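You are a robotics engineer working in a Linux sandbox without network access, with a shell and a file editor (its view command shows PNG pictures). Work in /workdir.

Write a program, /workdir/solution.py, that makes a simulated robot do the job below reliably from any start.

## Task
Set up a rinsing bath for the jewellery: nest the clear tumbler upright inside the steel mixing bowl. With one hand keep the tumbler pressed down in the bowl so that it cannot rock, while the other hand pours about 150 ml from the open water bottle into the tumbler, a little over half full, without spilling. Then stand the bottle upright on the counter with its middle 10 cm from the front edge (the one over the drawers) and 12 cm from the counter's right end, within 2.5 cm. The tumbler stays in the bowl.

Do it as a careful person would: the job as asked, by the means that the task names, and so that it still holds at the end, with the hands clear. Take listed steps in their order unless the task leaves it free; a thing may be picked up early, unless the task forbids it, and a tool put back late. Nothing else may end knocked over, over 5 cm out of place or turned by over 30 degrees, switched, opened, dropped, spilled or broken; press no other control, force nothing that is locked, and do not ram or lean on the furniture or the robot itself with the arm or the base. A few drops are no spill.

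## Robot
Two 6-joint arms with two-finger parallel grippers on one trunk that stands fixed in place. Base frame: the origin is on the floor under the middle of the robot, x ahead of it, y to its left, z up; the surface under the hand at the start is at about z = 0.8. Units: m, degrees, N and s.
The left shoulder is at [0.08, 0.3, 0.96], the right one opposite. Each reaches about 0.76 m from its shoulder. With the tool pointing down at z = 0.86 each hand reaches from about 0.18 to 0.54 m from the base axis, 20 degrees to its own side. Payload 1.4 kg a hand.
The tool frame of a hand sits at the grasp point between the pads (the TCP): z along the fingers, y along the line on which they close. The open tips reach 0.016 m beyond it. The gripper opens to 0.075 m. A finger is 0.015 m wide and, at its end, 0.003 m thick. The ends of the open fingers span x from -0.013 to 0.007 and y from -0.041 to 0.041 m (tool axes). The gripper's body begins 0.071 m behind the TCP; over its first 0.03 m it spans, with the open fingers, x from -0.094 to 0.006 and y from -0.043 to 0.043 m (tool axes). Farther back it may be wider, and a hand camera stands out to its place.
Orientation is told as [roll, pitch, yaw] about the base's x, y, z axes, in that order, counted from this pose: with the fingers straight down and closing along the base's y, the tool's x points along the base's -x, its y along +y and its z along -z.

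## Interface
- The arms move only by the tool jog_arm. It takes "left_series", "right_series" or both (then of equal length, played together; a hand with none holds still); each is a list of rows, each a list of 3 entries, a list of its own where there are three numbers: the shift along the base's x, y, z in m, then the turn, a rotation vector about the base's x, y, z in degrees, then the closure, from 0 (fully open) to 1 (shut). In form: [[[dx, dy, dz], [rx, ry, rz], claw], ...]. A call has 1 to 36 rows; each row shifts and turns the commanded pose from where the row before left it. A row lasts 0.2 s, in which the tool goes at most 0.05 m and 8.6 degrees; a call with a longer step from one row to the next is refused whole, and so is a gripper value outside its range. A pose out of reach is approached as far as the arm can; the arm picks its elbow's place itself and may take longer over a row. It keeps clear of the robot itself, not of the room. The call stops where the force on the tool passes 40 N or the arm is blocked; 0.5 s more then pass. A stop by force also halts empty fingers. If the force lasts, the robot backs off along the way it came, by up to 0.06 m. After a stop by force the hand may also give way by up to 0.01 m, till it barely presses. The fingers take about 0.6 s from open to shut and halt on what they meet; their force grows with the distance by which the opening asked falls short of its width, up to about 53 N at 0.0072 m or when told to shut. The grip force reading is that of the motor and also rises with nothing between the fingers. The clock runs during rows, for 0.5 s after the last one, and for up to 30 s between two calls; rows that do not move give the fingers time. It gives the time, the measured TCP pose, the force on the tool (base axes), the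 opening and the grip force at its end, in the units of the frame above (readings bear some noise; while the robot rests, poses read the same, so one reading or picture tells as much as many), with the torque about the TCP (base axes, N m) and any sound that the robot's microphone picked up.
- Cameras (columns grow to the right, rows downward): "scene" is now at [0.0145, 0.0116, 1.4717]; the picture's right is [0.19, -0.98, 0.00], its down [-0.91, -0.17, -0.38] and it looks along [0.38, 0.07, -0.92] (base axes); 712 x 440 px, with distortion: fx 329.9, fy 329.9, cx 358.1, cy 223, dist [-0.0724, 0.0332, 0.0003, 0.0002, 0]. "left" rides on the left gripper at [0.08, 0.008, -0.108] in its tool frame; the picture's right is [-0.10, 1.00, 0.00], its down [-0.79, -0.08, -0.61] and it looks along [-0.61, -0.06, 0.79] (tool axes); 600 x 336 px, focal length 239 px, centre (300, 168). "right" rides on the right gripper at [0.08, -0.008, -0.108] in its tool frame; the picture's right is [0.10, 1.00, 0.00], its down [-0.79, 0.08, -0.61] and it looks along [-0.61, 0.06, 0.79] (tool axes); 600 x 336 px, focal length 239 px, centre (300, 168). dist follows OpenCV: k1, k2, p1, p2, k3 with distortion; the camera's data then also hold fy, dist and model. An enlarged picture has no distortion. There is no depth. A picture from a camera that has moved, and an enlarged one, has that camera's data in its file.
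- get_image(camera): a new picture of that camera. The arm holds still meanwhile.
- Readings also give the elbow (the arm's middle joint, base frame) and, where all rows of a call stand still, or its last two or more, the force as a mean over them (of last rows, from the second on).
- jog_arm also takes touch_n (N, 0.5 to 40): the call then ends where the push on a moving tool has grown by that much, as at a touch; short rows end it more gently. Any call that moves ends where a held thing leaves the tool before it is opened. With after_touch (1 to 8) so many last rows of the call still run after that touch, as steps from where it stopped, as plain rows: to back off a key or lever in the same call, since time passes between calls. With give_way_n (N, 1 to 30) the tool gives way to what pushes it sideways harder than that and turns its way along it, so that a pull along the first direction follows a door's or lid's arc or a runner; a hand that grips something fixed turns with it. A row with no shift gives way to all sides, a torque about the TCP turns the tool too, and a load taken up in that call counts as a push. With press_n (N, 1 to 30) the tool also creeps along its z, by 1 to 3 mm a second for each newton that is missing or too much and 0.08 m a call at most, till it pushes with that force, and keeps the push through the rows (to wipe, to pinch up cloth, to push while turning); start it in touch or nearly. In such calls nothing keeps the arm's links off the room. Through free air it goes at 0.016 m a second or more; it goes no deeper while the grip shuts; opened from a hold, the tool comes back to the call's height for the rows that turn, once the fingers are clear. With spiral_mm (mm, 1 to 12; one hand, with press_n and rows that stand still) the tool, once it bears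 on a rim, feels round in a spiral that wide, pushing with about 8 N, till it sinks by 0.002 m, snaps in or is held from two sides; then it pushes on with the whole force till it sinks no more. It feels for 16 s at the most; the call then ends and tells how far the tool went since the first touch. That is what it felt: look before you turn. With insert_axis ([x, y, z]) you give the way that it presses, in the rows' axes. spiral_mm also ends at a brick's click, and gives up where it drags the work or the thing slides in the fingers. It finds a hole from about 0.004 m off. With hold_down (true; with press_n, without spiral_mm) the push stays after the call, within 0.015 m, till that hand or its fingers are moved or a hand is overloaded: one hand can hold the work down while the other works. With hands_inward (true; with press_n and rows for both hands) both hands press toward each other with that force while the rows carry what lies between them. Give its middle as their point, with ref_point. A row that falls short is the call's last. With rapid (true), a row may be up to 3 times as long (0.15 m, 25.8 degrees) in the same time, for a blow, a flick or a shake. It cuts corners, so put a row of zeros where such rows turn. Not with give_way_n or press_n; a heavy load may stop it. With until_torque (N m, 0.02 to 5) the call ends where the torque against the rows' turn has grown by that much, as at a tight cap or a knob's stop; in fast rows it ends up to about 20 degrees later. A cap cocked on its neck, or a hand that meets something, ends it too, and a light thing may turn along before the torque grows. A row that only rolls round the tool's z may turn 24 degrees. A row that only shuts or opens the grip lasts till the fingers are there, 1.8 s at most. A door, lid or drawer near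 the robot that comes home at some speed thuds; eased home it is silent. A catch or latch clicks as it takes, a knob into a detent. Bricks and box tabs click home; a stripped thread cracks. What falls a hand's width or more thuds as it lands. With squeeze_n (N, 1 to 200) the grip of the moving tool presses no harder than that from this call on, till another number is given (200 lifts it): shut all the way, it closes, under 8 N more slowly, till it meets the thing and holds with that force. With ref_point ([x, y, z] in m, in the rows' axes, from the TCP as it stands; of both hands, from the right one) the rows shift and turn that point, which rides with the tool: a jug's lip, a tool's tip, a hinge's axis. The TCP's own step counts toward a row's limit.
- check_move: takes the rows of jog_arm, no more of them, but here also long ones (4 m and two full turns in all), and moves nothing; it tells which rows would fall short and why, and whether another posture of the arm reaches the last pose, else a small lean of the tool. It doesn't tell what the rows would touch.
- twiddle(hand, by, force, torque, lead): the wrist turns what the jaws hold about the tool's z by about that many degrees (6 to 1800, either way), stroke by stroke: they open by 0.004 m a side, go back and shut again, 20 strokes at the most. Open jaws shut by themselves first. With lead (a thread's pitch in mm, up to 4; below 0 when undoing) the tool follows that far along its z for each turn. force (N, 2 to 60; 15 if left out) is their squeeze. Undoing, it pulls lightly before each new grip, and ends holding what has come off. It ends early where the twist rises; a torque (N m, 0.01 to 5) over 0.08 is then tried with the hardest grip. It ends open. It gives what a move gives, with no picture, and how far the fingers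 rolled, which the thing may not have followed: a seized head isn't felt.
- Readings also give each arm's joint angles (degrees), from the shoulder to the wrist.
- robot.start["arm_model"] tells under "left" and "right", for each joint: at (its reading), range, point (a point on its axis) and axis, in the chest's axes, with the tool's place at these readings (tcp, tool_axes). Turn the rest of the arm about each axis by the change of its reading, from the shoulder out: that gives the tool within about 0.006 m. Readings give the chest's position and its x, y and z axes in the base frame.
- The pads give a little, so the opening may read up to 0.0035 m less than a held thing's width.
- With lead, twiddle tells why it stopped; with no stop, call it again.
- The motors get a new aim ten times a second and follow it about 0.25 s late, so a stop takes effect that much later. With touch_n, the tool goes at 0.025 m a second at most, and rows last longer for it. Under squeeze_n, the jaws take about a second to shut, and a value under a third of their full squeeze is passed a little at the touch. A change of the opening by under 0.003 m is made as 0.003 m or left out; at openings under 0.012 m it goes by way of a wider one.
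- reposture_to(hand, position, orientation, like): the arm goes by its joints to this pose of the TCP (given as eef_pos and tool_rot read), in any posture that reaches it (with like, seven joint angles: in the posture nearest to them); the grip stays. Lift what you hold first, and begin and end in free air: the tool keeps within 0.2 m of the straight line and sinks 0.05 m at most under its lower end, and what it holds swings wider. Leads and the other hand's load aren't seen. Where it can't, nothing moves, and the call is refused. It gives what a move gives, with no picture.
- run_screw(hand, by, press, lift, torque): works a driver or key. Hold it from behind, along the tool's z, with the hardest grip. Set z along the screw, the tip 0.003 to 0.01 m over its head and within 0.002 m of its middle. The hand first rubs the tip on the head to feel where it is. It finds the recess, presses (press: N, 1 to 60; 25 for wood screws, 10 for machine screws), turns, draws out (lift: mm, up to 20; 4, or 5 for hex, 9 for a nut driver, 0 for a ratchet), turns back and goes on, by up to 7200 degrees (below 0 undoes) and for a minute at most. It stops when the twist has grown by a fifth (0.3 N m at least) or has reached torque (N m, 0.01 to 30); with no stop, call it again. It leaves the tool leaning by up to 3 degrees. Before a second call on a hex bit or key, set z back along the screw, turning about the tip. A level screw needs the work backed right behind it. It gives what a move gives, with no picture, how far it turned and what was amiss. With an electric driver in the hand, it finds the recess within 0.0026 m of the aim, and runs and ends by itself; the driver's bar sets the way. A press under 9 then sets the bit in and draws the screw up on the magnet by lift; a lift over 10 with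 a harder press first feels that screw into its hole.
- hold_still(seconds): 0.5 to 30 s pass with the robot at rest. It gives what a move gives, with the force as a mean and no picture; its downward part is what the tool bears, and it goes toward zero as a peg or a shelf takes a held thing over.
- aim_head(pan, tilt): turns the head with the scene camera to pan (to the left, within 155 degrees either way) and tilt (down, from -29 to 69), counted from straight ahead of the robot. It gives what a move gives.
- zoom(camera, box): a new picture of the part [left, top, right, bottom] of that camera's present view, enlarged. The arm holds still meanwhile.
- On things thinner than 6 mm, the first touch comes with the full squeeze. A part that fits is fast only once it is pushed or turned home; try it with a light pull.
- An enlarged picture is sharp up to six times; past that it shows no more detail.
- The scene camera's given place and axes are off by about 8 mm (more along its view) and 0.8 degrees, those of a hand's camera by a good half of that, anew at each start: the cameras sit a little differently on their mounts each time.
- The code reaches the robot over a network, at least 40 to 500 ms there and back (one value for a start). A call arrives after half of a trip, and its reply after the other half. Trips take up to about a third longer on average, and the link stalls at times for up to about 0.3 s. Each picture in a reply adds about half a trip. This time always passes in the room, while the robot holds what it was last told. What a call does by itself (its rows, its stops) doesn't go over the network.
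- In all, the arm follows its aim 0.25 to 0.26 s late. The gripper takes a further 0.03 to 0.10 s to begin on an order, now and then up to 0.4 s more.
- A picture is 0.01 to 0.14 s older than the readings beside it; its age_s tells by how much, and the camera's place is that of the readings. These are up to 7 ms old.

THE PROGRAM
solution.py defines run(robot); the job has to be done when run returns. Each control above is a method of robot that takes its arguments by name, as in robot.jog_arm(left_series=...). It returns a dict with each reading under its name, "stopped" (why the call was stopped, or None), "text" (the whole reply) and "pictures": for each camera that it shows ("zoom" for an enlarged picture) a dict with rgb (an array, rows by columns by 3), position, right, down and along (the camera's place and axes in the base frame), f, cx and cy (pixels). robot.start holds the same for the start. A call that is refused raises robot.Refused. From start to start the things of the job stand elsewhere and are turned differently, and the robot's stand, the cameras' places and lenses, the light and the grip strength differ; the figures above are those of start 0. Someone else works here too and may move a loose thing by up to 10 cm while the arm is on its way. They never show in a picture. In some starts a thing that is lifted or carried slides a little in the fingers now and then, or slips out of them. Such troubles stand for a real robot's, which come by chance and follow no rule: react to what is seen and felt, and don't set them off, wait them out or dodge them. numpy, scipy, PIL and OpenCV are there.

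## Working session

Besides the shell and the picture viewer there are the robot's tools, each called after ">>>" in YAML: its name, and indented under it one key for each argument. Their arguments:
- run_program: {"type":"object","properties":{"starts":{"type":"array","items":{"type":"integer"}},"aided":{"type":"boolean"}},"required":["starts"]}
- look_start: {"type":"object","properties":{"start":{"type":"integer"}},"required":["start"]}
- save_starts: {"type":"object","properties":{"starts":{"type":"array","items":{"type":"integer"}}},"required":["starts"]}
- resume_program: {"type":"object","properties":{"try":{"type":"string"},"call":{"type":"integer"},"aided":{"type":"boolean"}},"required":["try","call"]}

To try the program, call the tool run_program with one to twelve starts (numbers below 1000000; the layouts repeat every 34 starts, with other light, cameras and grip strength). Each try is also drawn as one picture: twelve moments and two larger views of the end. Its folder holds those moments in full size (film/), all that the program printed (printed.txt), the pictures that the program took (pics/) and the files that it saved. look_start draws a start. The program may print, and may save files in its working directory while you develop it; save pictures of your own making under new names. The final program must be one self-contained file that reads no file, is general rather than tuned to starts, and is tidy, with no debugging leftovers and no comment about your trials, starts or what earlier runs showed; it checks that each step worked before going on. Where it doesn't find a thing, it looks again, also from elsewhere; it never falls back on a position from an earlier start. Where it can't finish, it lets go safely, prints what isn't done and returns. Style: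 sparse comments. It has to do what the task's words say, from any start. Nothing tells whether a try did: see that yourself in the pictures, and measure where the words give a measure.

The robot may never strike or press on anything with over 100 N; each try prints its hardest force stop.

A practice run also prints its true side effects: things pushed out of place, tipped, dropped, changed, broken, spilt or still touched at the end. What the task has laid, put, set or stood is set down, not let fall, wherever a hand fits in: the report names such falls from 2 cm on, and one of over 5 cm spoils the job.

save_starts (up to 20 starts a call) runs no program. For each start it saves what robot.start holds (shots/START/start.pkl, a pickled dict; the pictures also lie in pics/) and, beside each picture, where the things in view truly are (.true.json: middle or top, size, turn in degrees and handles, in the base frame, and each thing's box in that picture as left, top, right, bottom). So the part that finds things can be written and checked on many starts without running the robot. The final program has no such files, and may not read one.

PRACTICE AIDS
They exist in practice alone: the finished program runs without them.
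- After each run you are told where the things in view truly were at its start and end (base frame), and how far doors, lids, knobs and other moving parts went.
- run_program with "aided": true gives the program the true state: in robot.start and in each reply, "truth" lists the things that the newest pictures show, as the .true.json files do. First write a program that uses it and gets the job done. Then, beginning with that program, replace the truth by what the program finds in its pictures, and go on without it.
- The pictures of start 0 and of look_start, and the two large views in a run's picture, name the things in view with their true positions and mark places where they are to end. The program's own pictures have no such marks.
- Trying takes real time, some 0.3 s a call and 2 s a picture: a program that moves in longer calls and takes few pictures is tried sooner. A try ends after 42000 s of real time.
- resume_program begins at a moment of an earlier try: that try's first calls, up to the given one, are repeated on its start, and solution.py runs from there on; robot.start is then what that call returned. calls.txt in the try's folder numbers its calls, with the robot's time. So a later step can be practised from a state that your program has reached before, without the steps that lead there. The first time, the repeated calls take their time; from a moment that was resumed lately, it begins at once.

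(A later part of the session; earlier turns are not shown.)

```bash
cd /workdir; cat src/b_see.py
```

```text
FINGER = np.array([[-0.043, 0, -0.04], [-0.0068, 0, 0.014], [0.006, 0, 0.016], [0.006, 0.003, 0.016],
                   [0.006, 0.008, -0.0115], [0.006, 0.0191, -0.038]])


def lattice(*spans):
    return np.stack(np.meshgrid(*spans, indexing='ij'), -1).reshape(-1, len(spans))


def around(reach, step):
    n = int(round(reach / step))
    return np.arange(-n, n + 1) * step


def climb(score, start, step):
    """The nearest maximum of a score that takes many guesses at once."""
    best, step = np.array(start, float), np.array(step, float) * np.ones(len(start))
    moves = lattice(*[[0, -1, 1]] * len(best))
    halvings = 0
    for _ in range(60):
        values = score(best + moves * step)
        k = np.argmax(values)
        best = best + moves[k] * step
        if k == 0:
            step, halvings = step / 2, halvings + 1
            if halvings == 4:
                break
    return best, values[k]


def sample(image, pixels):
    flat = pixels.reshape(-1, pixels.shape[-2], 2).astype(np.float32)
    values = np.concatenate([cv2.remap(image, flat[i:i + 30000], None, cv2.INTER_LINEAR) for i in range(0, len(flat), 30000)])
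    return values.reshape(pixels.shape[:-1] + image.shape[2:])


def slopes(image, blur):
    smooth = cv2.GaussianBlur(image.astype(np.float32), (0, 0), blur)
    return cv2.Scharr(smooth, cv2.CV_32F, 1, 0) / 32, cv2.Scharr(smooth, cv2.CV_32F, 0, 1) / 32


class View:
    """One picture with its camera. The rows of `axes` are the picture's right, down and along."""

    def __init__(self, picture):
        self.rgb = np.ascontiguousarray(picture['rgb'])
        self.eye = np.array(picture['position'], float)
        self.axes = Rot.from_matrix(np.array([picture[k] for k in ('right', 'down', 'along')], float)).as_matrix()
        self.f, self.middle = float(picture['f']), np.array([picture['cx'], picture['cy']], float)
        self.grey = cv2.cvtColor(self.rgb, cv2.COLOR_RGB2GRAY)
        self.free = np.ones(self.grey.shape, np.float32)
        self.maps = {}

    def project(self, points):
        d = (np.asarray(points) - self.eye) @ self.axes.T
        return self.middle + self.f * d[..., :2] / np.maximum(d[..., 2:], 1e-3)

    def trace(self, points, tangents):
        pixels = self.project(points)
        way = self.project(points + 1e-4 * tangents) - pixels
        return pixels, way / (np.linalg.norm(way, axis=-1, keepdims=True) + 1e-9)

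    def rays(self, pixels):
        xy = (np.asarray(pixels, float) - self.middle) / self.f
        return np.concatenate([xy, np.ones(xy.shape[:-1] + (1,))], -1) @ self.axes

    def on_level(self, pixels, z):
        d = self.rays(pixels)
        return self.eye + d * ((z - self.eye[2]) / d[..., 2:])

    def hide(self, points, margin=3):
        hull = cv2.convexHull(np.clip(self.project(points), -5000, 5000).astype(np.int32))
        cv2.fillConvexPoly(self.free, hull, 0)
        cv2.polylines(self.free, [hull], True, 0, 2 * margin + 1)
        self.maps = {}

    def yellowness(self):
        r, g, b = self.rgb.astype(np.float32).transpose(2, 0, 1)
        return (np.minimum(r, 1.3 * g) - b - 2 * np.maximum(g - r, 0)) / (r + 40)

    def layers(self, blur, floor):
        """Per pixel: edge direction as a doubled angle scaled by its strength, yellowness, and whether it is in view."""
        if (blur, floor) not in self.maps:
            gx, gy = slopes(60 * np.log(self.grey + 40.0), 0.6)
            xx, yy, xy = (cv2.GaussianBlur(m, (0, 0), blur) for m in (gx * gx, gy * gy, gx * gy))
            energy = xx + yy + 1e-6
            gain = 1 / np.sqrt(energy * (energy + floor ** 2))
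            yellow = np.clip(2.5 * self.yellowness() - 0.4, 0, 1)
            layers = [(yy - xx) * gain, -2 * xy * gain, cv2.GaussianBlur(yellow, (0, 0), blur), np.ones_like(yellow)]
            self.maps[blur, floor] = np.dstack(layers) * self.free[..., None]
        return self.maps[blur, floor]


class Shape:
    """The outline of a round thing, from rings (height, radius, arc, weight) and sides (two heights and radii, weight)."""

    def __init__(self, rings, sides=(), yellow=None):
        rows = []
        for h, r, arc, weight in list(rings) + ([yellow] if yellow else []):
            n = int(arc / 10)
            rows += [(h, r, a, 0, 0, weight / n, (h, r, arc, weight) == yellow) for a in np.radians((np.arange(n) + 0.5) * 10 - arc / 2)]
        for h0, r0, h1, r1, weight in sides:
            rows += [(h0 + u * (h1 - h0), r0 + u * (r1 - r0), 0, side, (r1 - r0) / (h1 - h0), weight / 16, 0)
                     for u in np.linspace(0, 1, 8) for side in (-1, 1)]
        self.h, self.r, self.angle, self.side, self.slope, self.weight, self.yellow = np.array(rows, float).T
        self.weight /= self.weight.sum()

    def outline(self, foot, eye, axis=UP):
        foot = np.asarray(foot)[..., None, :]
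        axis = np.broadcast_to(np.asarray(axis)[..., None, :], foot.shape)
        rise = ((eye - foot) * axis).sum(-1)
        toward = eye - foot - rise[..., None] * axis
        distance = np.linalg.norm(toward, axis=-1) + 1e-9
        toward = toward / distance[..., None]
        across = np.cross(axis, toward)
        graze = np.arccos(np.clip((self.r - self.slope * (self.h - rise)) / distance, -1, 1))
        angle = (self.angle + self.side * graze)[..., None]
        radial = np.cos(angle) * toward + np.sin(angle) * across
        tangents = np.where(self.side[:, None] == 0, np.cos(angle) * across - np.sin(angle) * toward, axis + self.slope[:, None] * radial)
        return foot + self.h[:, None] * axis + self.r[:, None] * radial, tangents

    def match(self, view, foot, axis=UP, blur=1.0, floor=4.0, needed=0.7):
        pixels, way = view.trace(*self.outline(foot, view.eye, axis))
        c, s, yellow, seen = np.moveaxis(sample(view.layers(blur, floor), pixels), -1, 0)
        along = c * (way[..., 0] ** 2 - way[..., 1] ** 2) + s * 2 * way[..., 0] * way[..., 1]
        return np.where(self.yellow > 0, yellow, along) @ self.weight / np.maximum(seen @ self.weight, needed)


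COLLAR_HEIGHT, COLLAR_RADIUS = 0.196, 0.0156
# How far the colour of the counter's top seems to reach beyond its front edge and its end.
FRINGE = np.array([0.008, 0.002, 0.0])
TUMBLER = Shape([(0.091, 0.039, 360, 3)], [(0.015, 0.036, 0.085, 0.0395, 1)])
BOWL = Shape([(0.069, 0.079, 360, 3), (0.069, 0.0845, 360, 1)])
BOWL_CLOSE_BY = Shape([(0.069, 0.0845, 360, 1)])
BOTTLE = Shape([(0.057, 0.032, 140, 1), (0.107, 0.032, 140, 1)],
               [(0.058, 0.032, 0.106, 0.032, 1.5), (0.145, 0.0285, 0.178, 0.017, 0.7)], (COLLAR_HEIGHT, 0.016, 240, 2))


def lines_of(view, shortest=16):
    found = cv2.createLineSegmentDetector().detect(view.grey)[0]
    ends = np.zeros((0, 2, 2)) if found is None else found.reshape(-1, 2, 2).astype(float)
    ends = ends[np.linalg.norm(ends[:, 1] - ends[:, 0], axis=1) > shortest]
    return ends[sample(view.free, ends.mean(1)[None])[0] > 0.5] if len(ends) else ends


def squareness(view):
    """A score for small turns of the camera (about its own axes): how many straight edges then run along the room's axes."""
    ends = lines_of(view)
    length = np.linalg.norm(ends[:, 1] - ends[:, 0], axis=1)
    a, b = view.rays(ends[:, 0]), view.rays(ends[:, 1])
    normal, middle = (m / np.linalg.norm(m, axis=1)[:, None] for m in (np.cross(a, b), a + b))
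    leverage = np.maximum(np.sqrt(1 - middle ** 2), 0.15)
    axes = view.axes.copy()

    def score(turns, blur=0.0):
        turned = np.einsum('kij,nj->kni', Rot.from_rotvec(turns @ axes, degrees=True).as_matrix(), normal)
        off = (np.abs(turned) / leverage).min(-1)
        return np.exp(-0.5 * off ** 2 / ((0.004 + 0.35 / length) ** 2 + blur ** 2)) @ np.sqrt(length)
    return score


def finger_fit(view, mount):
    """A score for shifts of the camera on its mount: how well the fingers' dark outline then lies on the picture's."""
    points, tangents = [], []
    for side in (-1, 1):
        knots = (FINGER + [0, view.width / 2, 0]) * [1, side, 1]
        for a, b, n in zip(knots, knots[1:], (14, 4, 2, 6, 12)):
            points += [a + (b - a) * (k + 0.5) / n for k in range(n)]
            tangents += [side * unit(b - a)] * n
    points, tangents = np.array(points) - mount, np.array(tangents)
    gradient = np.dstack(slopes(np.log(view.rgb.max(2) + 15.0), 1.0))
    own = copy.copy(view)
    own.eye, own.axes = np.zeros(3), view.lens

    def score(shifts):
        pixels, way = own.trace(points - shifts[:, None], tangents)
        g = sample(gradient, pixels)
        return np.tanh((g[..., 0] * way[..., 1] - g[..., 1] * way[..., 0]) / 0.3).mean(-1)
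    return score


def hide_gripper(view, tcp, tool, width):
    half = width / 2
    for side in (-1, 1):
        finger = np.array([[0.007, half, 0.017], [0.007, half + 0.004, 0.017], [-0.008, half, 0.016], [-0.07, half, -0.066],
                           [0.007, half, -0.066], [0.007, half + 0.02, -0.038], [0.007, half + 0.031, -0.06], [-0.02, half + 0.03, -0.075]])
        view.hide(tcp + finger * [1, side, 1] @ tool.T)
    body = lattice([0.008, -0.02], [-max(half + 0.03, 0.05), max(half + 0.03, 0.05)], [-0.058, -0.095])
    view.hide(tcp + body @ tool.T)


def search(views, shape, low, high, avoid=None):
    """Where the shape stands best in all the views together, as refined in the view that shows it best."""
    xs, ys = (np.arange(a, b, 0.004) for a, b in zip(low, high))
    grid = lattice(xs, ys, [COUNTER])
    maps = [np.concatenate([shape.match(view, grid[i:i + 4000], blur=1.8, floor=1.5) for i in range(0, len(grid), 4000)]) for view in views]
    total = sum(maximum_filter(np.maximum(m, 0).reshape(len(xs), -1), 5).ravel() ** 2 for m in maps)
    if avoid:
        distance = apart(grid.T, avoid[0])
        total[(distance >= avoid[1]) & (distance < avoid[2])] = 0
    near = np.linalg.norm(grid - grid[np.argmax(total)], axis=1) < 0.02
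    return max((refine(view, shape, grid[near][np.argmax(m[near])], 0.004) for view, m in zip(views, maps)), key=lambda fit: fit[1])


def refine(view, shape, guess, reach, axis=UP):
    """The shape's foot within some reach of a guess, and how well it fits there."""
    def score(feet, **how):
        return shape.match(view, feet, axis, **how) - 0.02 * ((feet[:, 2] - guess[2]) / 0.008) ** 2
    grid = guess + lattice(around(reach, 0.002), around(reach, 0.002), around(0.01, 0.002))
    rough = score(grid, blur=1.8, floor=1.5)
    return max((climb(score, grid[k], 0.002) for k in np.argsort(-rough)[:4]), key=lambda fit: fit[1])


def find_collar(view, guess, axis):
    """The middle of the yellow ring on the bottle's neck, from the outline of its near half."""
    scale = view.f / np.linalg.norm(guess - view.eye)
    window = np.linalg.norm(np.dstack(np.indices(view.grey.shape)[::-1]) - view.project(guess), axis=-1) < 0.05 * scale
    yellow = cv2.GaussianBlur(view.yellowness(), (0, 0), 0.00035 * scale) * window
    if not window.any() or yellow.max() < 0.3:
        return None
    level = 0.65 * max(np.percentile(yellow[window], 80), 0) + 0.35 * yellow.max()
    _, labels, stats, middles = cv2.connectedComponentsWithStats((yellow > level).astype(np.uint8))
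    areas = np.r_[0, stats[1:, cv2.CC_STAT_AREA]]
    parts = (areas > 0.05 * areas.max()) & (np.linalg.norm(middles - middles[np.argmax(areas)], axis=1) < 0.032 * scale)
    pixels = np.argwhere(parts[labels])[:, ::-1]
    angles = np.radians(bearing(view.trace(guess, -axis)[1]) + around(90, 10))
    ways = np.array([np.cos(angles), np.sin(angles)])
    extents = (pixels @ ways).max(0) + 0.5
    across = unit(np.cross(axis, guess - view.eye))
    ring = np.array([h * axis + COLLAR_RADIUS * turn(axis, a) @ across for a in range(0, 360, 5) for h in (-0.0018, 0.0018)])

    def misfit(middle):
        return ((view.project(middle + ring) @ ways).max(0) - extents) / scale
    fit = least_squares(misfit, guess, loss='soft_l1', f_scale=0.0003, x_scale=0.01)
    return fit.x if np.abs(fit.fun).mean() < 0.0008 and np.linalg.norm(fit.x - guess) < 0.045 else None


def find_corner(views, inside):
    """The counter's front right corner, from where the colour of its top ends; `inside` is a place on that top."""
    xs, ys = np.arange(0.15, inside[0] + 0.2, 0.002), np.arange(-0.75, inside[1] + 0.25, 0.002)
    plane = lattice(xs, ys, [COUNTER]).reshape(len(xs), len(ys), 3)
    tops, seens = [], []
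    for view in views:
        logs = np.log(cv2.GaussianBlur(view.rgb.astype(np.float32), (0, 0), 0.8) + 10)
        tint, seen = np.moveaxis(sample(np.dstack([logs[..., 2] - logs[..., 0], view.free]), view.project(plane)), -1, 0)
        near = (seen > 0.99) & (np.abs(plane[..., 0] - inside[0]) < 0.06) & (np.abs(plane[..., 1] - inside[1]) < 0.2)
        if near.sum() > 500:
            tops.append(np.exp(-0.5 * ((tint - np.median(tint[near])) / 0.06) ** 2))
            seens.append(seen > 0.99)
    if not tops:
        return None

    def onset(top, seen):
        both = seen[:, 4:] & seen[:, :-4]
        count = both.sum((0, 2))
        rise = np.convolve(((top[:, 4:] - top[:, :-4]) * both).sum((0, 2)) / np.maximum(count, 30), [0.25, 0.5, 0.25], 'same')
        return np.argmax(rise) + 2, rise.max()
    top, seen = np.array(tops), np.array(seens)
    i, front = onset(top[:, xs < inside[0]][:, :, ys > inside[1] - 0.25], seen[:, xs < inside[0]][:, :, ys > inside[1] - 0.25])
    j, end = onset(*(m[:, i + 5:i + 100][:, :, ys < inside[1]].transpose(0, 2, 1) for m in (top, seen)))
    return np.array([xs[i], ys[j], COUNTER]) + FRINGE if min(front, end) > 0.25 else None


class Label:
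    """The look of the held bottle's label, which later tells how it has slid between the pads. All in the tool frame."""

    def __init__(self, view, foot, frame):
        self.foot, self.frame = foot, frame
        axis = frame[:, 2]
        toward = unit(np.cross(np.cross(axis, view.eye - foot), axis))
        self.points = np.array([foot + h * axis + 0.032 * turn(axis, a) @ toward
                                for h in np.arange(0.054, 0.11, 0.001) for a in range(-54, 55, 4)])
        self.pattern = self.unroll(view, self.features(view), np.zeros((1, 3)))[0]

    @staticmethod
    def features(view):
        logs = np.log(view.rgb.astype(np.float32) + 15)
        grey, green = logs.mean(2), logs[..., 1] - (logs[..., 0] + logs[..., 2]) / 2
        return cv2.GaussianBlur(np.dstack([green, grey - cv2.GaussianBlur(grey, (0, 0), 5)]), (0, 0), 1.5)

    def motion(self, slips):
        """A slip is a shift along the bottle, one along the fingers, and a turn about the line on which they close."""
        return slips[:, :2] @ self.frame.T[[2, 0]], Rot.from_rotvec(slips[:, 2:] * [0, 1, 0], degrees=True).as_matrix()

    def unroll(self, view, features, slips):
        shifts, turns = self.motion(slips)
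        values = sample(features, view.project(shifts[:, None] + self.points @ turns.transpose(0, 2, 1)))
        values -= values.mean(1, keepdims=True)
        return values / (np.linalg.norm(values, axis=1, keepdims=True) + 1e-6)

    def track(self, view):
        """The slip since the grasp, or None if the label is not seen."""
        features = self.features(view)

        def score(slips):
            return (self.unroll(view, features, slips) * self.pattern).sum(1).mean(1)
        grid = lattice(np.arange(-0.052, 0.012, 0.001), around(0.012, 0.003), around(12, 6))
        fits = [climb(score, grid[k], [0.001, 0.001, 2]) for k in np.argsort(-score(grid))[:4]]
        slip, likeness = max(fits, key=lambda fit: fit[1])
        note('    label', likeness, *slip * [1000, 1000, 1])
        return slip if likeness > 0.35 else None

    def hold(self, slip):
        """The bottle's foot and axes after a slip."""
        (shift,), (R,) = self.motion(slip[None])
        return shift + R @ self.foot, R @ self.frame
```

```bash
cd /workdir; sed -n 1,420p src/d_job.py
```

```text
class Job:
    LOOKOUTS = {'left': [(0.30, 0.22, CLEAR, -5, 18), (0.46, 0.2, 1.06, -10, 27),
                         (0.36, 0.36, CLEAR, 5, 22), (0.34, 0.13, CLEAR, -30, 22)],
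                'right': [(0.43, -0.2, 1.08, 8, 26), (0.26, -0.24, CLEAR, 5, 18),
                          (0.36, -0.37, CLEAR, -5, 22), (0.34, -0.15, CLEAR, 28, 22)]}
    # Shape, the score of a clear sighting, and the stretch of the counter (in y) to search.
    THINGS = {'bowl': (BOWL, 0.58, (-0.3, 0.35)), 'tumbler': (TUMBLER, 0.54, (-0.2, 0.5)), 'bottle': (BOTTLE, 0.44, (-0.5, 0.1))}
    TUMBLER_HEIGHT, TUMBLER_WEIGHT, BOWL_FLOOR, PRESS, CARRY = 0.092, 2.4, 0.004, 7.0, 0.09
    WALL, BELLY = (0.002, 0.016), (0.054, 0.068)
    GRASP_HEIGHT, GRASP_LEAN, SQUEEZE, SKIM = 0.08, 72, 30, 0.025
    WANTED, ML_PER_NEWTON, ML_PER_DEGREE, FIRST_TILT, LAST_TILT = 150, 97, 22, 80, 96
    # For each tilt of the bottle, how far its lip stays behind and above the middle of the tumbler's rim.
    POUR = np.array([(0, 0.16, 0.18), (20, 0.11, 0.15), (38, 0.065, 0.112), (50, 0.02, 0.082), (60, 0.012, 0.058),
                     (70, 0.01, 0.038), (80, 0.009, 0.026), (90, 0.009, 0.022)])
    POUR_HEADING, POUR_TWIST = 99, -53
    SPOT = np.array([0.10, 0.12, 0.0])

    def __init__(self, robot):
        self.robot, self.readings = robot, dict(robot.start)
        self.left, self.right = (Hand(robot, side, self.readings) for side in ('left', 'right'))
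        self.strictness, self.lean, self.pressed_at = 1.0, 60, None
        self.bowl = self.tumbler = self.bottle = self.corner = self.goal = None
        self.label = self.slip = self.tilt = self.rim = self.offset = None
        self.scale = self.tare = self.steepest = None

    def persist(self, step, tries=7):
        """Each step starts from whatever state the hands are in, so it can simply be tried again."""
        for k in range(tries):
            self.strictness = max(1 - 0.07 * k, 0.8)
            try:
                return step()
            except (Stuck, self.robot.Refused) as trouble:
                if k == tries - 1:
                    raise
                print(f'{trouble}; trying again')
                note(f'RETRY {trouble}')

    # Finding things

    def lookout(self, hand, k):
        x, y, z, azimuth, lean = self.LOOKOUTS[hand.side][k]
        hand.sweep((np.array([x, y, z]), attitude(azimuth, lean)))

    def more_views(self, hand, views):
        """The given views first, then with one more from each lookout in turn."""
        views = list(views)
        yield views
        for k in (1, 2, 3, 0):
            hand.rise(1.04)
            self.lookout(hand, k)
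            views.append(hand.look())
            yield views

    def taken_up(self, name):
        """The ring (middle, inner and outer radius) in which the bowl leaves no room for a thing."""
        return None if name == 'bowl' else (self.bowl, 0.02 if name == 'tumbler' else 0, 0.1)

    def find(self, name, hand, views):
        shape, clear, (right, left) = self.THINGS[name]
        for views in self.more_views(hand, views):
            foot, score = search(views, shape, (0.3, right), (0.76, left), self.taken_up(name))
            note('find', len(views), score, **{name: foot})
            if score > clear * self.strictness:
                return foot
        raise Stuck(f'the {name} is not to be seen')

    def find_again(self, name, hand, view, last):
        """A thing at its last place, near it, or anywhere."""
        shape, clear, _ = self.THINGS[name]
        foot, score = refine(view, shape, last, 0.016)
        note('again', score, **{name: foot})
        if score < clear + 0.05:
            moved = search([view], shape, last[:2] - 0.12, last[:2] + 0.12, self.taken_up(name))
            foot, score = max((foot, score), moved, key=lambda fit: fit[1])
            note('wider', score, **{name: foot})
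        return foot if score > clear * self.strictness else self.find(name, hand, [view])

    def confirm(self, name, view, shape, expected, clear):
        foot, score = refine(view, shape, expected, 0.014)
        note('confirm', score, *(foot - expected) * 1000, **{name: foot})
        if score < clear * self.strictness or apart(foot, expected) > 0.022:
            raise Stuck(f'the {name} is not where it was seen')
        return foot

    def survey(self):
        views = {hand: [hand.picture()] for hand in (self.left, self.right)}
        for hand in views:
            hand.rise(CLEAR)
        for hand in views:
            for k in range(2):
                self.lookout(hand, k)
                views[hand].append(hand.picture())
            hand.calibrate(views[hand])
        left, right = views[self.left][1:], views[self.right][1:]
        self.bowl = self.find('bowl', self.right, left + right)
        self.tumbler = self.find('tumbler', self.left, left + right)
        self.bottle = self.find('bottle', self.right, right)
        for views in self.more_views(self.right, right):
            self.corner = find_corner(views, self.bowl)
            note('corner', corner=self.corner)
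            if self.corner is not None:
                return
        raise Stuck("the counter's corner is not to be seen")

    # The left hand and the tumbler

    def pinch(self, foot, above=0.0, roll=4, inward=0.0):
        """The left hand's pose on the tumbler's rim, rolled to suit its tapering wall, its camera clear of the bowl."""
        for extra in (-10, -20, 0, -30, 10, -40, 20):
            azimuth = bearing(foot - self.left.chain.base) + extra
            rim = foot + (self.TUMBLER_HEIGHT - 0.005) * UP + (0.0355 - inward) * heading(azimuth + 90)
            R = turn(heading(azimuth), -roll) @ attitude(azimuth, self.lean)
            clear = apart(rim + R @ self.left.mount, self.bowl) > 0.115
            if clear and self.left.reaches([(rim, R), (rim + self.CARRY * UP, R)], 2):
                return rim + above * UP, R
        raise Stuck('the left hand cannot reach the tumbler or the bowl')

    def choose_lean(self):
        for self.lean in range(60, 75):
            with contextlib.suppress(Stuck):
                if all(self.left.reaches([self.pinch(foot, self.CARRY + 0.01)]) for foot in (self.tumbler, self.bowl)):
                    return

    def sight_bowl(self):
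        """Find the bowl from the right hand, and tell whether it has stayed where it was."""
        last = self.bowl
        self.bowl = self.find_again('bowl', self.right, self.right.watch(last), last)
        return apart(self.bowl, last) < 0.015

    def sight_tumbler(self):
        """Find the tumbler from close by, and tell whether it stands in the middle of the bowl."""
        for _ in range(3):
            last = self.tumbler
            view = self.left.face(last + 0.06 * UP, 0.25, 30)
            self.tumbler = self.find_again('tumbler', self.left, view, last)
            if apart(self.tumbler, last) < 0.03:
                break
        if apart(self.tumbler, self.bowl) > 0.05:
            return False
        self.bowl = self.confirm('bowl', view, BOWL_CLOSE_BY, self.bowl, 0.45)
        note('nested', *(self.tumbler - self.bowl) * 1000)
        return apart(self.tumbler, self.bowl) < 0.018

    def pinch_tumbler(self, **how):
        hand = self.left
        self.choose_lean()
        hand.sweep(self.pinch(self.tumbler, 0.06, **how))
        hand.grip(0.04)
        hand.go(self.pinch(self.tumbler, 0.045, **how), 0.004)
        self.tumbler = self.confirm('tumbler', hand.look(), TUMBLER, self.tumbler, 0.52)
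        hand.go(self.pinch(self.tumbler, 0.025, **how), 0.003)
        if hand.go(self.pinch(self.tumbler, **how), speed=0.03) > 0.008:
            raise Stuck("the fingers did not get down over the tumbler's rim")
        hand.grip(0, squeeze_n=self.SQUEEZE)
        note('pinched', hand.width * 1000, tumbler=self.tumbler, look=hand)
        if not hand.holds(*self.WALL):
            raise Stuck("the fingers missed the tumbler's rim")

    def carry_tumbler(self):
        hand = self.left
        p, R = hand.pose()
        hand.load_at = R.T @ (self.tumbler + 0.04 * UP - p)
        hand.line((p + 0.015 * UP, R), speed=0.012, weight=self.TUMBLER_WEIGHT)
        hand.line(self.pinch(self.tumbler, self.CARRY))
        note('heft', hand.heft(), hand.width * 1000, look=hand)
        if hand.heft() < 1 or not hand.holds(*self.WALL):
            raise Stuck('the tumbler did not come up')
        for _ in range(4):
            hand.go(self.pinch(self.bowl, self.CARRY), 0.004)
            if self.sight_bowl():
                break
        else:
            raise Stuck('the bowl does not stay in place')
        hand.go(self.pinch(self.bowl, 0.035), 0.003, speed=0.04)
        self.bowl = self.confirm('bowl', hand.look(), BOWL_CLOSE_BY, self.bowl, 0.52)
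        self.tumbler = self.bowl + self.BOWL_FLOOR * UP
        self.lower_tumbler()

    def lower_tumbler(self):
        self.left.go(self.pinch(self.tumbler, 0.012), speed=0.03)
        note('over', tumbler=self.tumbler + 0.012 * UP, look=self.left)
        self.left.line(self.pinch(self.tumbler), speed=0.005, weight=-0.5)
        note('seated', *(self.left.pose()[0] - self.pinch(self.tumbler)[0]) * 1000, tumbler=self.tumbler, look=self.left)

    def free_left(self):
        """Put back what the left hand carries, let go and lift the fingers off the rim."""
        hand, self.pressed_at = self.left, None
        if not hand.holds(*self.WALL):
            hand.weight = 0.0
        elif hand.weight > 0:
            if apart(hand.pose()[0], self.tumbler) > 0.06:
                hand.rise(self.pinch(self.tumbler, self.CARRY)[0][2])
                hand.line(self.pinch(self.tumbler, self.CARRY))
            self.lower_tumbler()
        if hand.claw == 1:
            hand.bear(0.0)
            hand.grip(0.03)
        p, R = hand.pose()
        if p[2] < 0.945:
            hand.line((p + (0.955 - p[2]) * UP, R), speed=0.04)
        if hand.claw > 0:
            hand.grip(hand.OPEN)

    def nest(self):
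        for _ in range(3):
            self.free_left()
            if self.strictness < 1:
                self.sight_bowl()
            if self.sight_tumbler():
                return
            self.pinch_tumbler()
            self.carry_tumbler()
        raise Stuck('the tumbler does not stand in the middle of the bowl')

    def press(self):
        """Hold the tumbler down by its rim, a little toward its middle so that the push keeps it flat."""
        hand = self.left
        self.nest()
        self.pinch_tumbler(roll=0, inward=0.001)
        self.pressed_at, R = hand.pose()
        hand.load_at = np.zeros(3)
        hand.bear(-self.PRESS)
        note('pressed', *(hand.pose()[0] - self.pressed_at) * 1000, *rotvec(hand.pose()[1] @ R.T), *self.readings['left_ft_force'], tumbler=self.tumbler, look=hand)
        if not self.pressing():
            raise Stuck('the tumbler gave way under the press')

    def pressing(self):
        return self.pressed_at is not None and self.left.holds(*self.WALL) and np.linalg.norm(self.left.pose()[0] - self.pressed_at) < 0.01

    # The right hand and the bottle

    def clasp(self, foot, azimuth, back=0.0, above=0.0):
        return foot + (self.GRASP_HEIGHT + above) * UP - back * heading(azimuth), attitude(azimuth, self.GRASP_LEAN)

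    def approach_azimuth(self, foot):
        """From where the right hand can come at a bottle that stands here."""
        for extra in list(range(0, 70, 5)) + list(range(-5, -70, -5)):
            azimuth = bearing(foot - self.right.chain.base) + extra
            poses = [self.clasp(foot, azimuth, back, above) for back, above in ((0, 0), (0.08, 0), (0.1, 0.1))]
            if self.right.reaches(poses, 5) and all(apart(foot - back * heading(azimuth), self.bowl) > 0.125 for back in (0.05, 0.1)):
                return azimuth
        raise Stuck('the right hand cannot get at the bottle or its place')

    def sight_bottle(self):
        """Find the bottle, and tell the way from there to its place."""
        for _ in range(3):
            last = self.bottle
            view = self.right.watch(last)
            self.bottle = self.find_again('bottle', self.right, view, last)
            if apart(self.bottle, last) < 0.03:
                break
        corner = find_corner([view], self.bowl)
        note('corner', corner=corner)
        if corner is None or apart(corner, self.corner) > 0.03:
            corner = self.corner
        return (corner + self.SPOT - self.bottle) * [1, 1, 0]

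    def take_bottle(self, way):
        hand = self.right
        azimuth = self.approach_azimuth(self.bottle)
        hand.sweep(self.clasp(self.bottle, azimuth, 0.1, 0.1))
        for back, above in ((0.1, 0.1), (0.07, 0), (0.035, 0)):
            hand.go(self.clasp(self.bottle, azimuth, back, above), 0.01 if above else 0.002, speed=0.06)
            self.bottle = self.confirm('bottle', hand.look(), BOTTLE, self.bottle, 0.42)
        if hand.go(self.clasp(self.bottle, azimuth), speed=0.04) > 0.008:
            raise Stuck('the fingers did not get round the bottle')
        hand.grip(0, squeeze_n=self.SQUEEZE)
        if not hand.holds(*self.BELLY):
            raise Stuck('the fingers missed the bottle')
        p, R = hand.pose()
        self.goal = self.bottle + way
        middle = R.T @ (self.bottle + self.GRASP_HEIGHT * UP - p) * [1, 0, 1]
        self.label = Label(hand.own_view(), middle - self.GRASP_HEIGHT * R.T @ UP, R.T @ turn(UP, azimuth))
        self.adopt(np.zeros(3))
        hand.line((p + 0.02 * UP, R), speed=0.01, weight=4.0)
        note('taken', hand.width * 1000, hand.heft(), bottle=self.bottle + hand.pose()[0] - p)
        if hand.heft() < 1 or not hand.holds(*self.BELLY):
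            raise Stuck('the bottle did not come up')

    def adopt(self, slip):
        self.slip = slip
        foot, frame = self.label.hold(slip)
        self.right.load_at = foot + 0.07 * frame[:, 2]

    def new_slip(self):
        """The bottle's slip in the fingers if it has changed, else None."""
        slip = self.label.track(self.right.own_view())
        if slip is None or not self.right.holds(*self.BELLY):
            raise Stuck('the bottle has left its place in the fingers')
        return slip if np.any(np.abs(slip - self.slip) > [0.002, 0.002, 2.5]) else None

    def bottle_pose(self, slip=None):
        (p, R), (foot, frame) = self.right.pose(), self.label.hold(self.slip if slip is None else slip)
        return p + R @ foot, R @ frame[:, 2]

    def holding(self, foot, axes, slip=None):
        """The right hand's pose that gives the bottle this foot and these axes."""
        foot_in_hand, frame = self.label.hold(self.slip if slip is None else slip)
        R = axes @ frame.T
        return foot - R @ foot_in_hand, R

    def carry_bottle(self, pose):
        """The open bottle goes round the bowl, low over the counter."""
        hand, start = self.right, self.right.pose()
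        if apart(start[0], pose[0]) > 0.04:
            z = start[0][2] + self.goal[2] + self.SKIM - self.bottle_pose()[0][2]
            ends = [(p + (z - p[2]) * UP, R) for p, R in (start, pose)]
            berth = min(apart(p, self.bowl) for p, _ in ends)
            path = [(p + max(berth - apart(p, self.bowl), 0) * heading(bearing(p - self.bowl)), R) for p, R in glide(*ends, 0.04, 12)]
            hand.line(ends[0], speed=0.03)
            hand.follow([hand.joints(step) for step in path])
        hand.go(pose, speed=0.03)

    def free_right(self):
        """Stand what the right hand carries at the bottle's place, let go and draw back."""
        hand = self.right
        if not hand.holds(*self.BELLY):
            hand.weight = 0.0
        elif hand.weight > 0:
            if self.tilt:
                self.tip(0, 15)
            axes = turn(UP, self.approach_azimuth(self.goal))
            for above in (self.SKIM, 0.015):
                with contextlib.suppress(Stuck):
                    slip = self.new_slip()
                    if slip is not None and hand.reaches([self.holding(self.goal, axes, slip)]):
                        self.adopt(slip)
                self.carry_bottle(self.holding(self.goal + above * UP, axes))
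            note('over', bottle=self.goal + 0.015 * UP, look=hand)
            hand.line(self.holding(self.goal, axes), speed=0.004, weight=0.0)
            note('down', *(hand.pose()[0] - self.holding(self.goal, axes)[0]) * 1000, bottle=self.goal, look=hand)
            self.bottle = self.goal
        self.tilt = None
        if hand.claw > 0:
            hand.grip(hand.OPEN)
        p, R = hand.pose()
        if p[2] < 1.03:
            for back in np.arange(0.07, 0, -0.01):
                pose = p - back * heading(bearing(R[:, 2])) + 0.02 * UP, R
                if hand.reaches([pose]):
                    hand.line(pose, speed=0.04)
                    break
            hand.rise(CLEAR)

    def pouring(self, tilt, shift=0.0, slip=None):
        """The right hand's pose with the bottle tipped this far toward the tumbler."""
        back, above = (np.interp(tilt, self.POUR[:, 0], self.POUR[:, k]) for k in (1, 2))
        axes = turn(UP, self.POUR_HEADING) @ turn([0, 1, 0], tilt)
        lip = self.rim - self.offset + above * UP - back * heading(self.POUR_HEADING) + shift
        return self.holding(lip - axes @ [0.012, 0, 0.213], axes @ turn(UP, self.POUR_TWIST), slip)

    def tip(self, tilt, rate, weight=None):
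        hand, steps = self.right, eased(4 + int(abs(tilt - self.tilt) / rate / 0.2))
        astray = hand.joints() - hand.joints(self.pouring(self.tilt))
        path = [hand.joints(self.pouring(self.tilt + u * (tilt - self.tilt))) + (1 - u) * astray for u in steps]
        try:
            hand.follow(path, weight)
        except Stuck:
            tilt = min(self.true_tilt(), max(tilt, self.tilt))
            raise
        finally:
            self.tilt = tilt

    def true_tilt(self, slip=None):
        return np.degrees(np.arccos(np.clip(self.bottle_pose(slip)[1][2], -1, 1)))

    def follow_slip(self, top, limits=(0.021, 0.012, 10)):
        """Make up for a slip of the bottle, as far as that leaves room to pour."""
        slip = self.new_slip()
        if np.any(np.abs(self.slip if slip is None else slip) > limits):
            raise Stuck('the bottle has slid too far in the fingers')
        if not self.right.reaches([self.pouring(tilt, slip=slip) for tilt in np.linspace(self.tilt, top, 8)], 0):
            raise Stuck('the bottle cannot be tipped with this grip')
        if slip is not None:
            self.adopt(slip)
            self.right.line(self.pouring(self.tilt), speed=0.02, spin=5)

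    def align(self):
        """Show the bottle's collar to the left hand's camera, which tells where it truly is beside the tumbler."""
        aside = -0.025 * heading(bearing(self.left.pose()[1][:, 2]) + 90) - 0.02 * heading(self.POUR_HEADING)
        self.tip(30, 15)
        for self.tilt, away in ((40, 1.5), (40, 1.5), (45, 1.8), (36, 1.8), (42, 1), (40, 2.2)):
            self.right.go(self.pouring(self.tilt, away * aside), 0.003)
            foot, axis = self.bottle_pose()
            reckoned = foot + COLLAR_HEIGHT * axis
            view = self.left.look()
            guess = find_collar(view, reckoned + self.offset, axis)
            guess = reckoned + self.offset if guess is None else guess
            seen = find_collar(self.left.close_up(view, guess, 0.03), guess, axis)
            note('ring', ring=(seen, self.rim, reckoned, axis))
            if seen is not None and np.linalg.norm(seen - reckoned) < 0.045:
                change, self.offset = seen - reckoned - self.offset, seen - reckoned
                if np.linalg.norm(change) < 0.008:
                    return
        raise Stuck("the bottle's mouth could not be lined up with the tumbler")

    def pour_once(self, top, expected):
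        hand = self.right
        self.align()
        self.tip(60, 8)
        self.follow_slip(top)
        if not self.pressing():
            raise Stuck('the tumbler is no longer held down')
        self.tip(top - 8, 4)
        self.follow_slip(top)
        self.tip(top, 2, hand.weight - expected / self.ML_PER_NEWTON)
        note('top', top, self.true_tilt(), *self.readings['left_ft_force'], top=self)
        self.readings.update(self.robot.hold_still(seconds=3))
        self.steepest = max(top + self.true_tilt(self.new_slip()) - self.true_tilt(), self.steepest or 0)
        note('held', self.true_tilt(), self.steepest, tumbler=self.tumbler)
        self.tip(45, 12)
        self.tip(0, 15)

    def pour(self):
        """Pour in portions, weighing the bottle in between, until the tumbler has its amount."""
        hand = self.right
        self.free_right()
        if not self.pressing():
```

```bash
cd /workdir; sed -n '421,$p' src/d_job.py
```

```text
            self.press()
        self.take_bottle(self.sight_bottle())
        if self.steepest is not None:
            self.steepest -= 0.7
        p, R = self.left.pose()
        self.rim, self.offset = p - 0.0355 * heading(bearing(R[:, 2]) + 90) + 0.005 * UP, np.zeros(3)
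        self.carry_bottle(self.pouring(0))
        self.tilt = 0
        for _ in range(8):
            self.follow_slip(self.FIRST_TILT, (0.012, 0.008, 8))
            if self.scale is None or apart(hand.chain.forward(self.scale)[0], hand.pose()[0]) > 0.06:
                self.scale = hand.chain.inverse(*hand.aim)
            load = hand.weigh(self.scale) * self.ML_PER_NEWTON
            if self.tare is None:
                self.tare = load
            missing = self.WANTED - (self.tare - load)
            note('POURED', self.tare - load, level=self)
            if missing < 11:
                return print(f'Poured about {self.tare - load:.0f} ml.')
            portion = missing if missing < 60 else 0.8 * missing
            top = self.FIRST_TILT if self.steepest is None else self.steepest + portion / self.ML_PER_DEGREE
            if top > self.LAST_TILT:
                break
            self.pour_once(top, portion)
        raise Stuck('not enough water comes out of the bottle')

    def stand_bottle(self):
        for tolerance in (0.012, 0.016, 0.02):
            self.free_right()
            way = self.sight_bottle()
            note('STOOD', *way * 1000)
            if np.linalg.norm(way) < tolerance:
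                return
            self.take_bottle(way)
        raise Stuck('the bottle does not stand at its place')

    def let_go(self):
        self.free_left()
        self.confirm('tumbler', self.left.face(self.tumbler + 0.06 * UP, 0.22, 30), TUMBLER, self.tumbler, 0.45)
        note('end', fill=self)
        self.left.rise(1.04)
        self.lookout(self.left, 0)


def run(robot):
    job = Job(robot)
    steps = [('finding the things', job.survey),
             ('nesting the tumbler in the bowl and holding it down', job.press),
             ('pouring 150 ml into the tumbler', job.pour),
             ('standing the bottle at its place', job.stand_bottle),
             ('checking that the tumbler stays in the bowl', job.let_go)]
    try:
        while steps:
            job.persist(steps[0][1])
            steps.pop(0)
        print('Done.')
    except (Stuck, robot.Refused) as trouble:
        for release in (job.free_right, job.free_left, lambda: job.left.rise(CLEAR)):
            with contextlib.suppress(Stuck, robot.Refused):
                job.persist(release, 2)
        print(f'Gave up: {trouble}. Not done: {"; ".join(name for name, _ in steps)}.')
```

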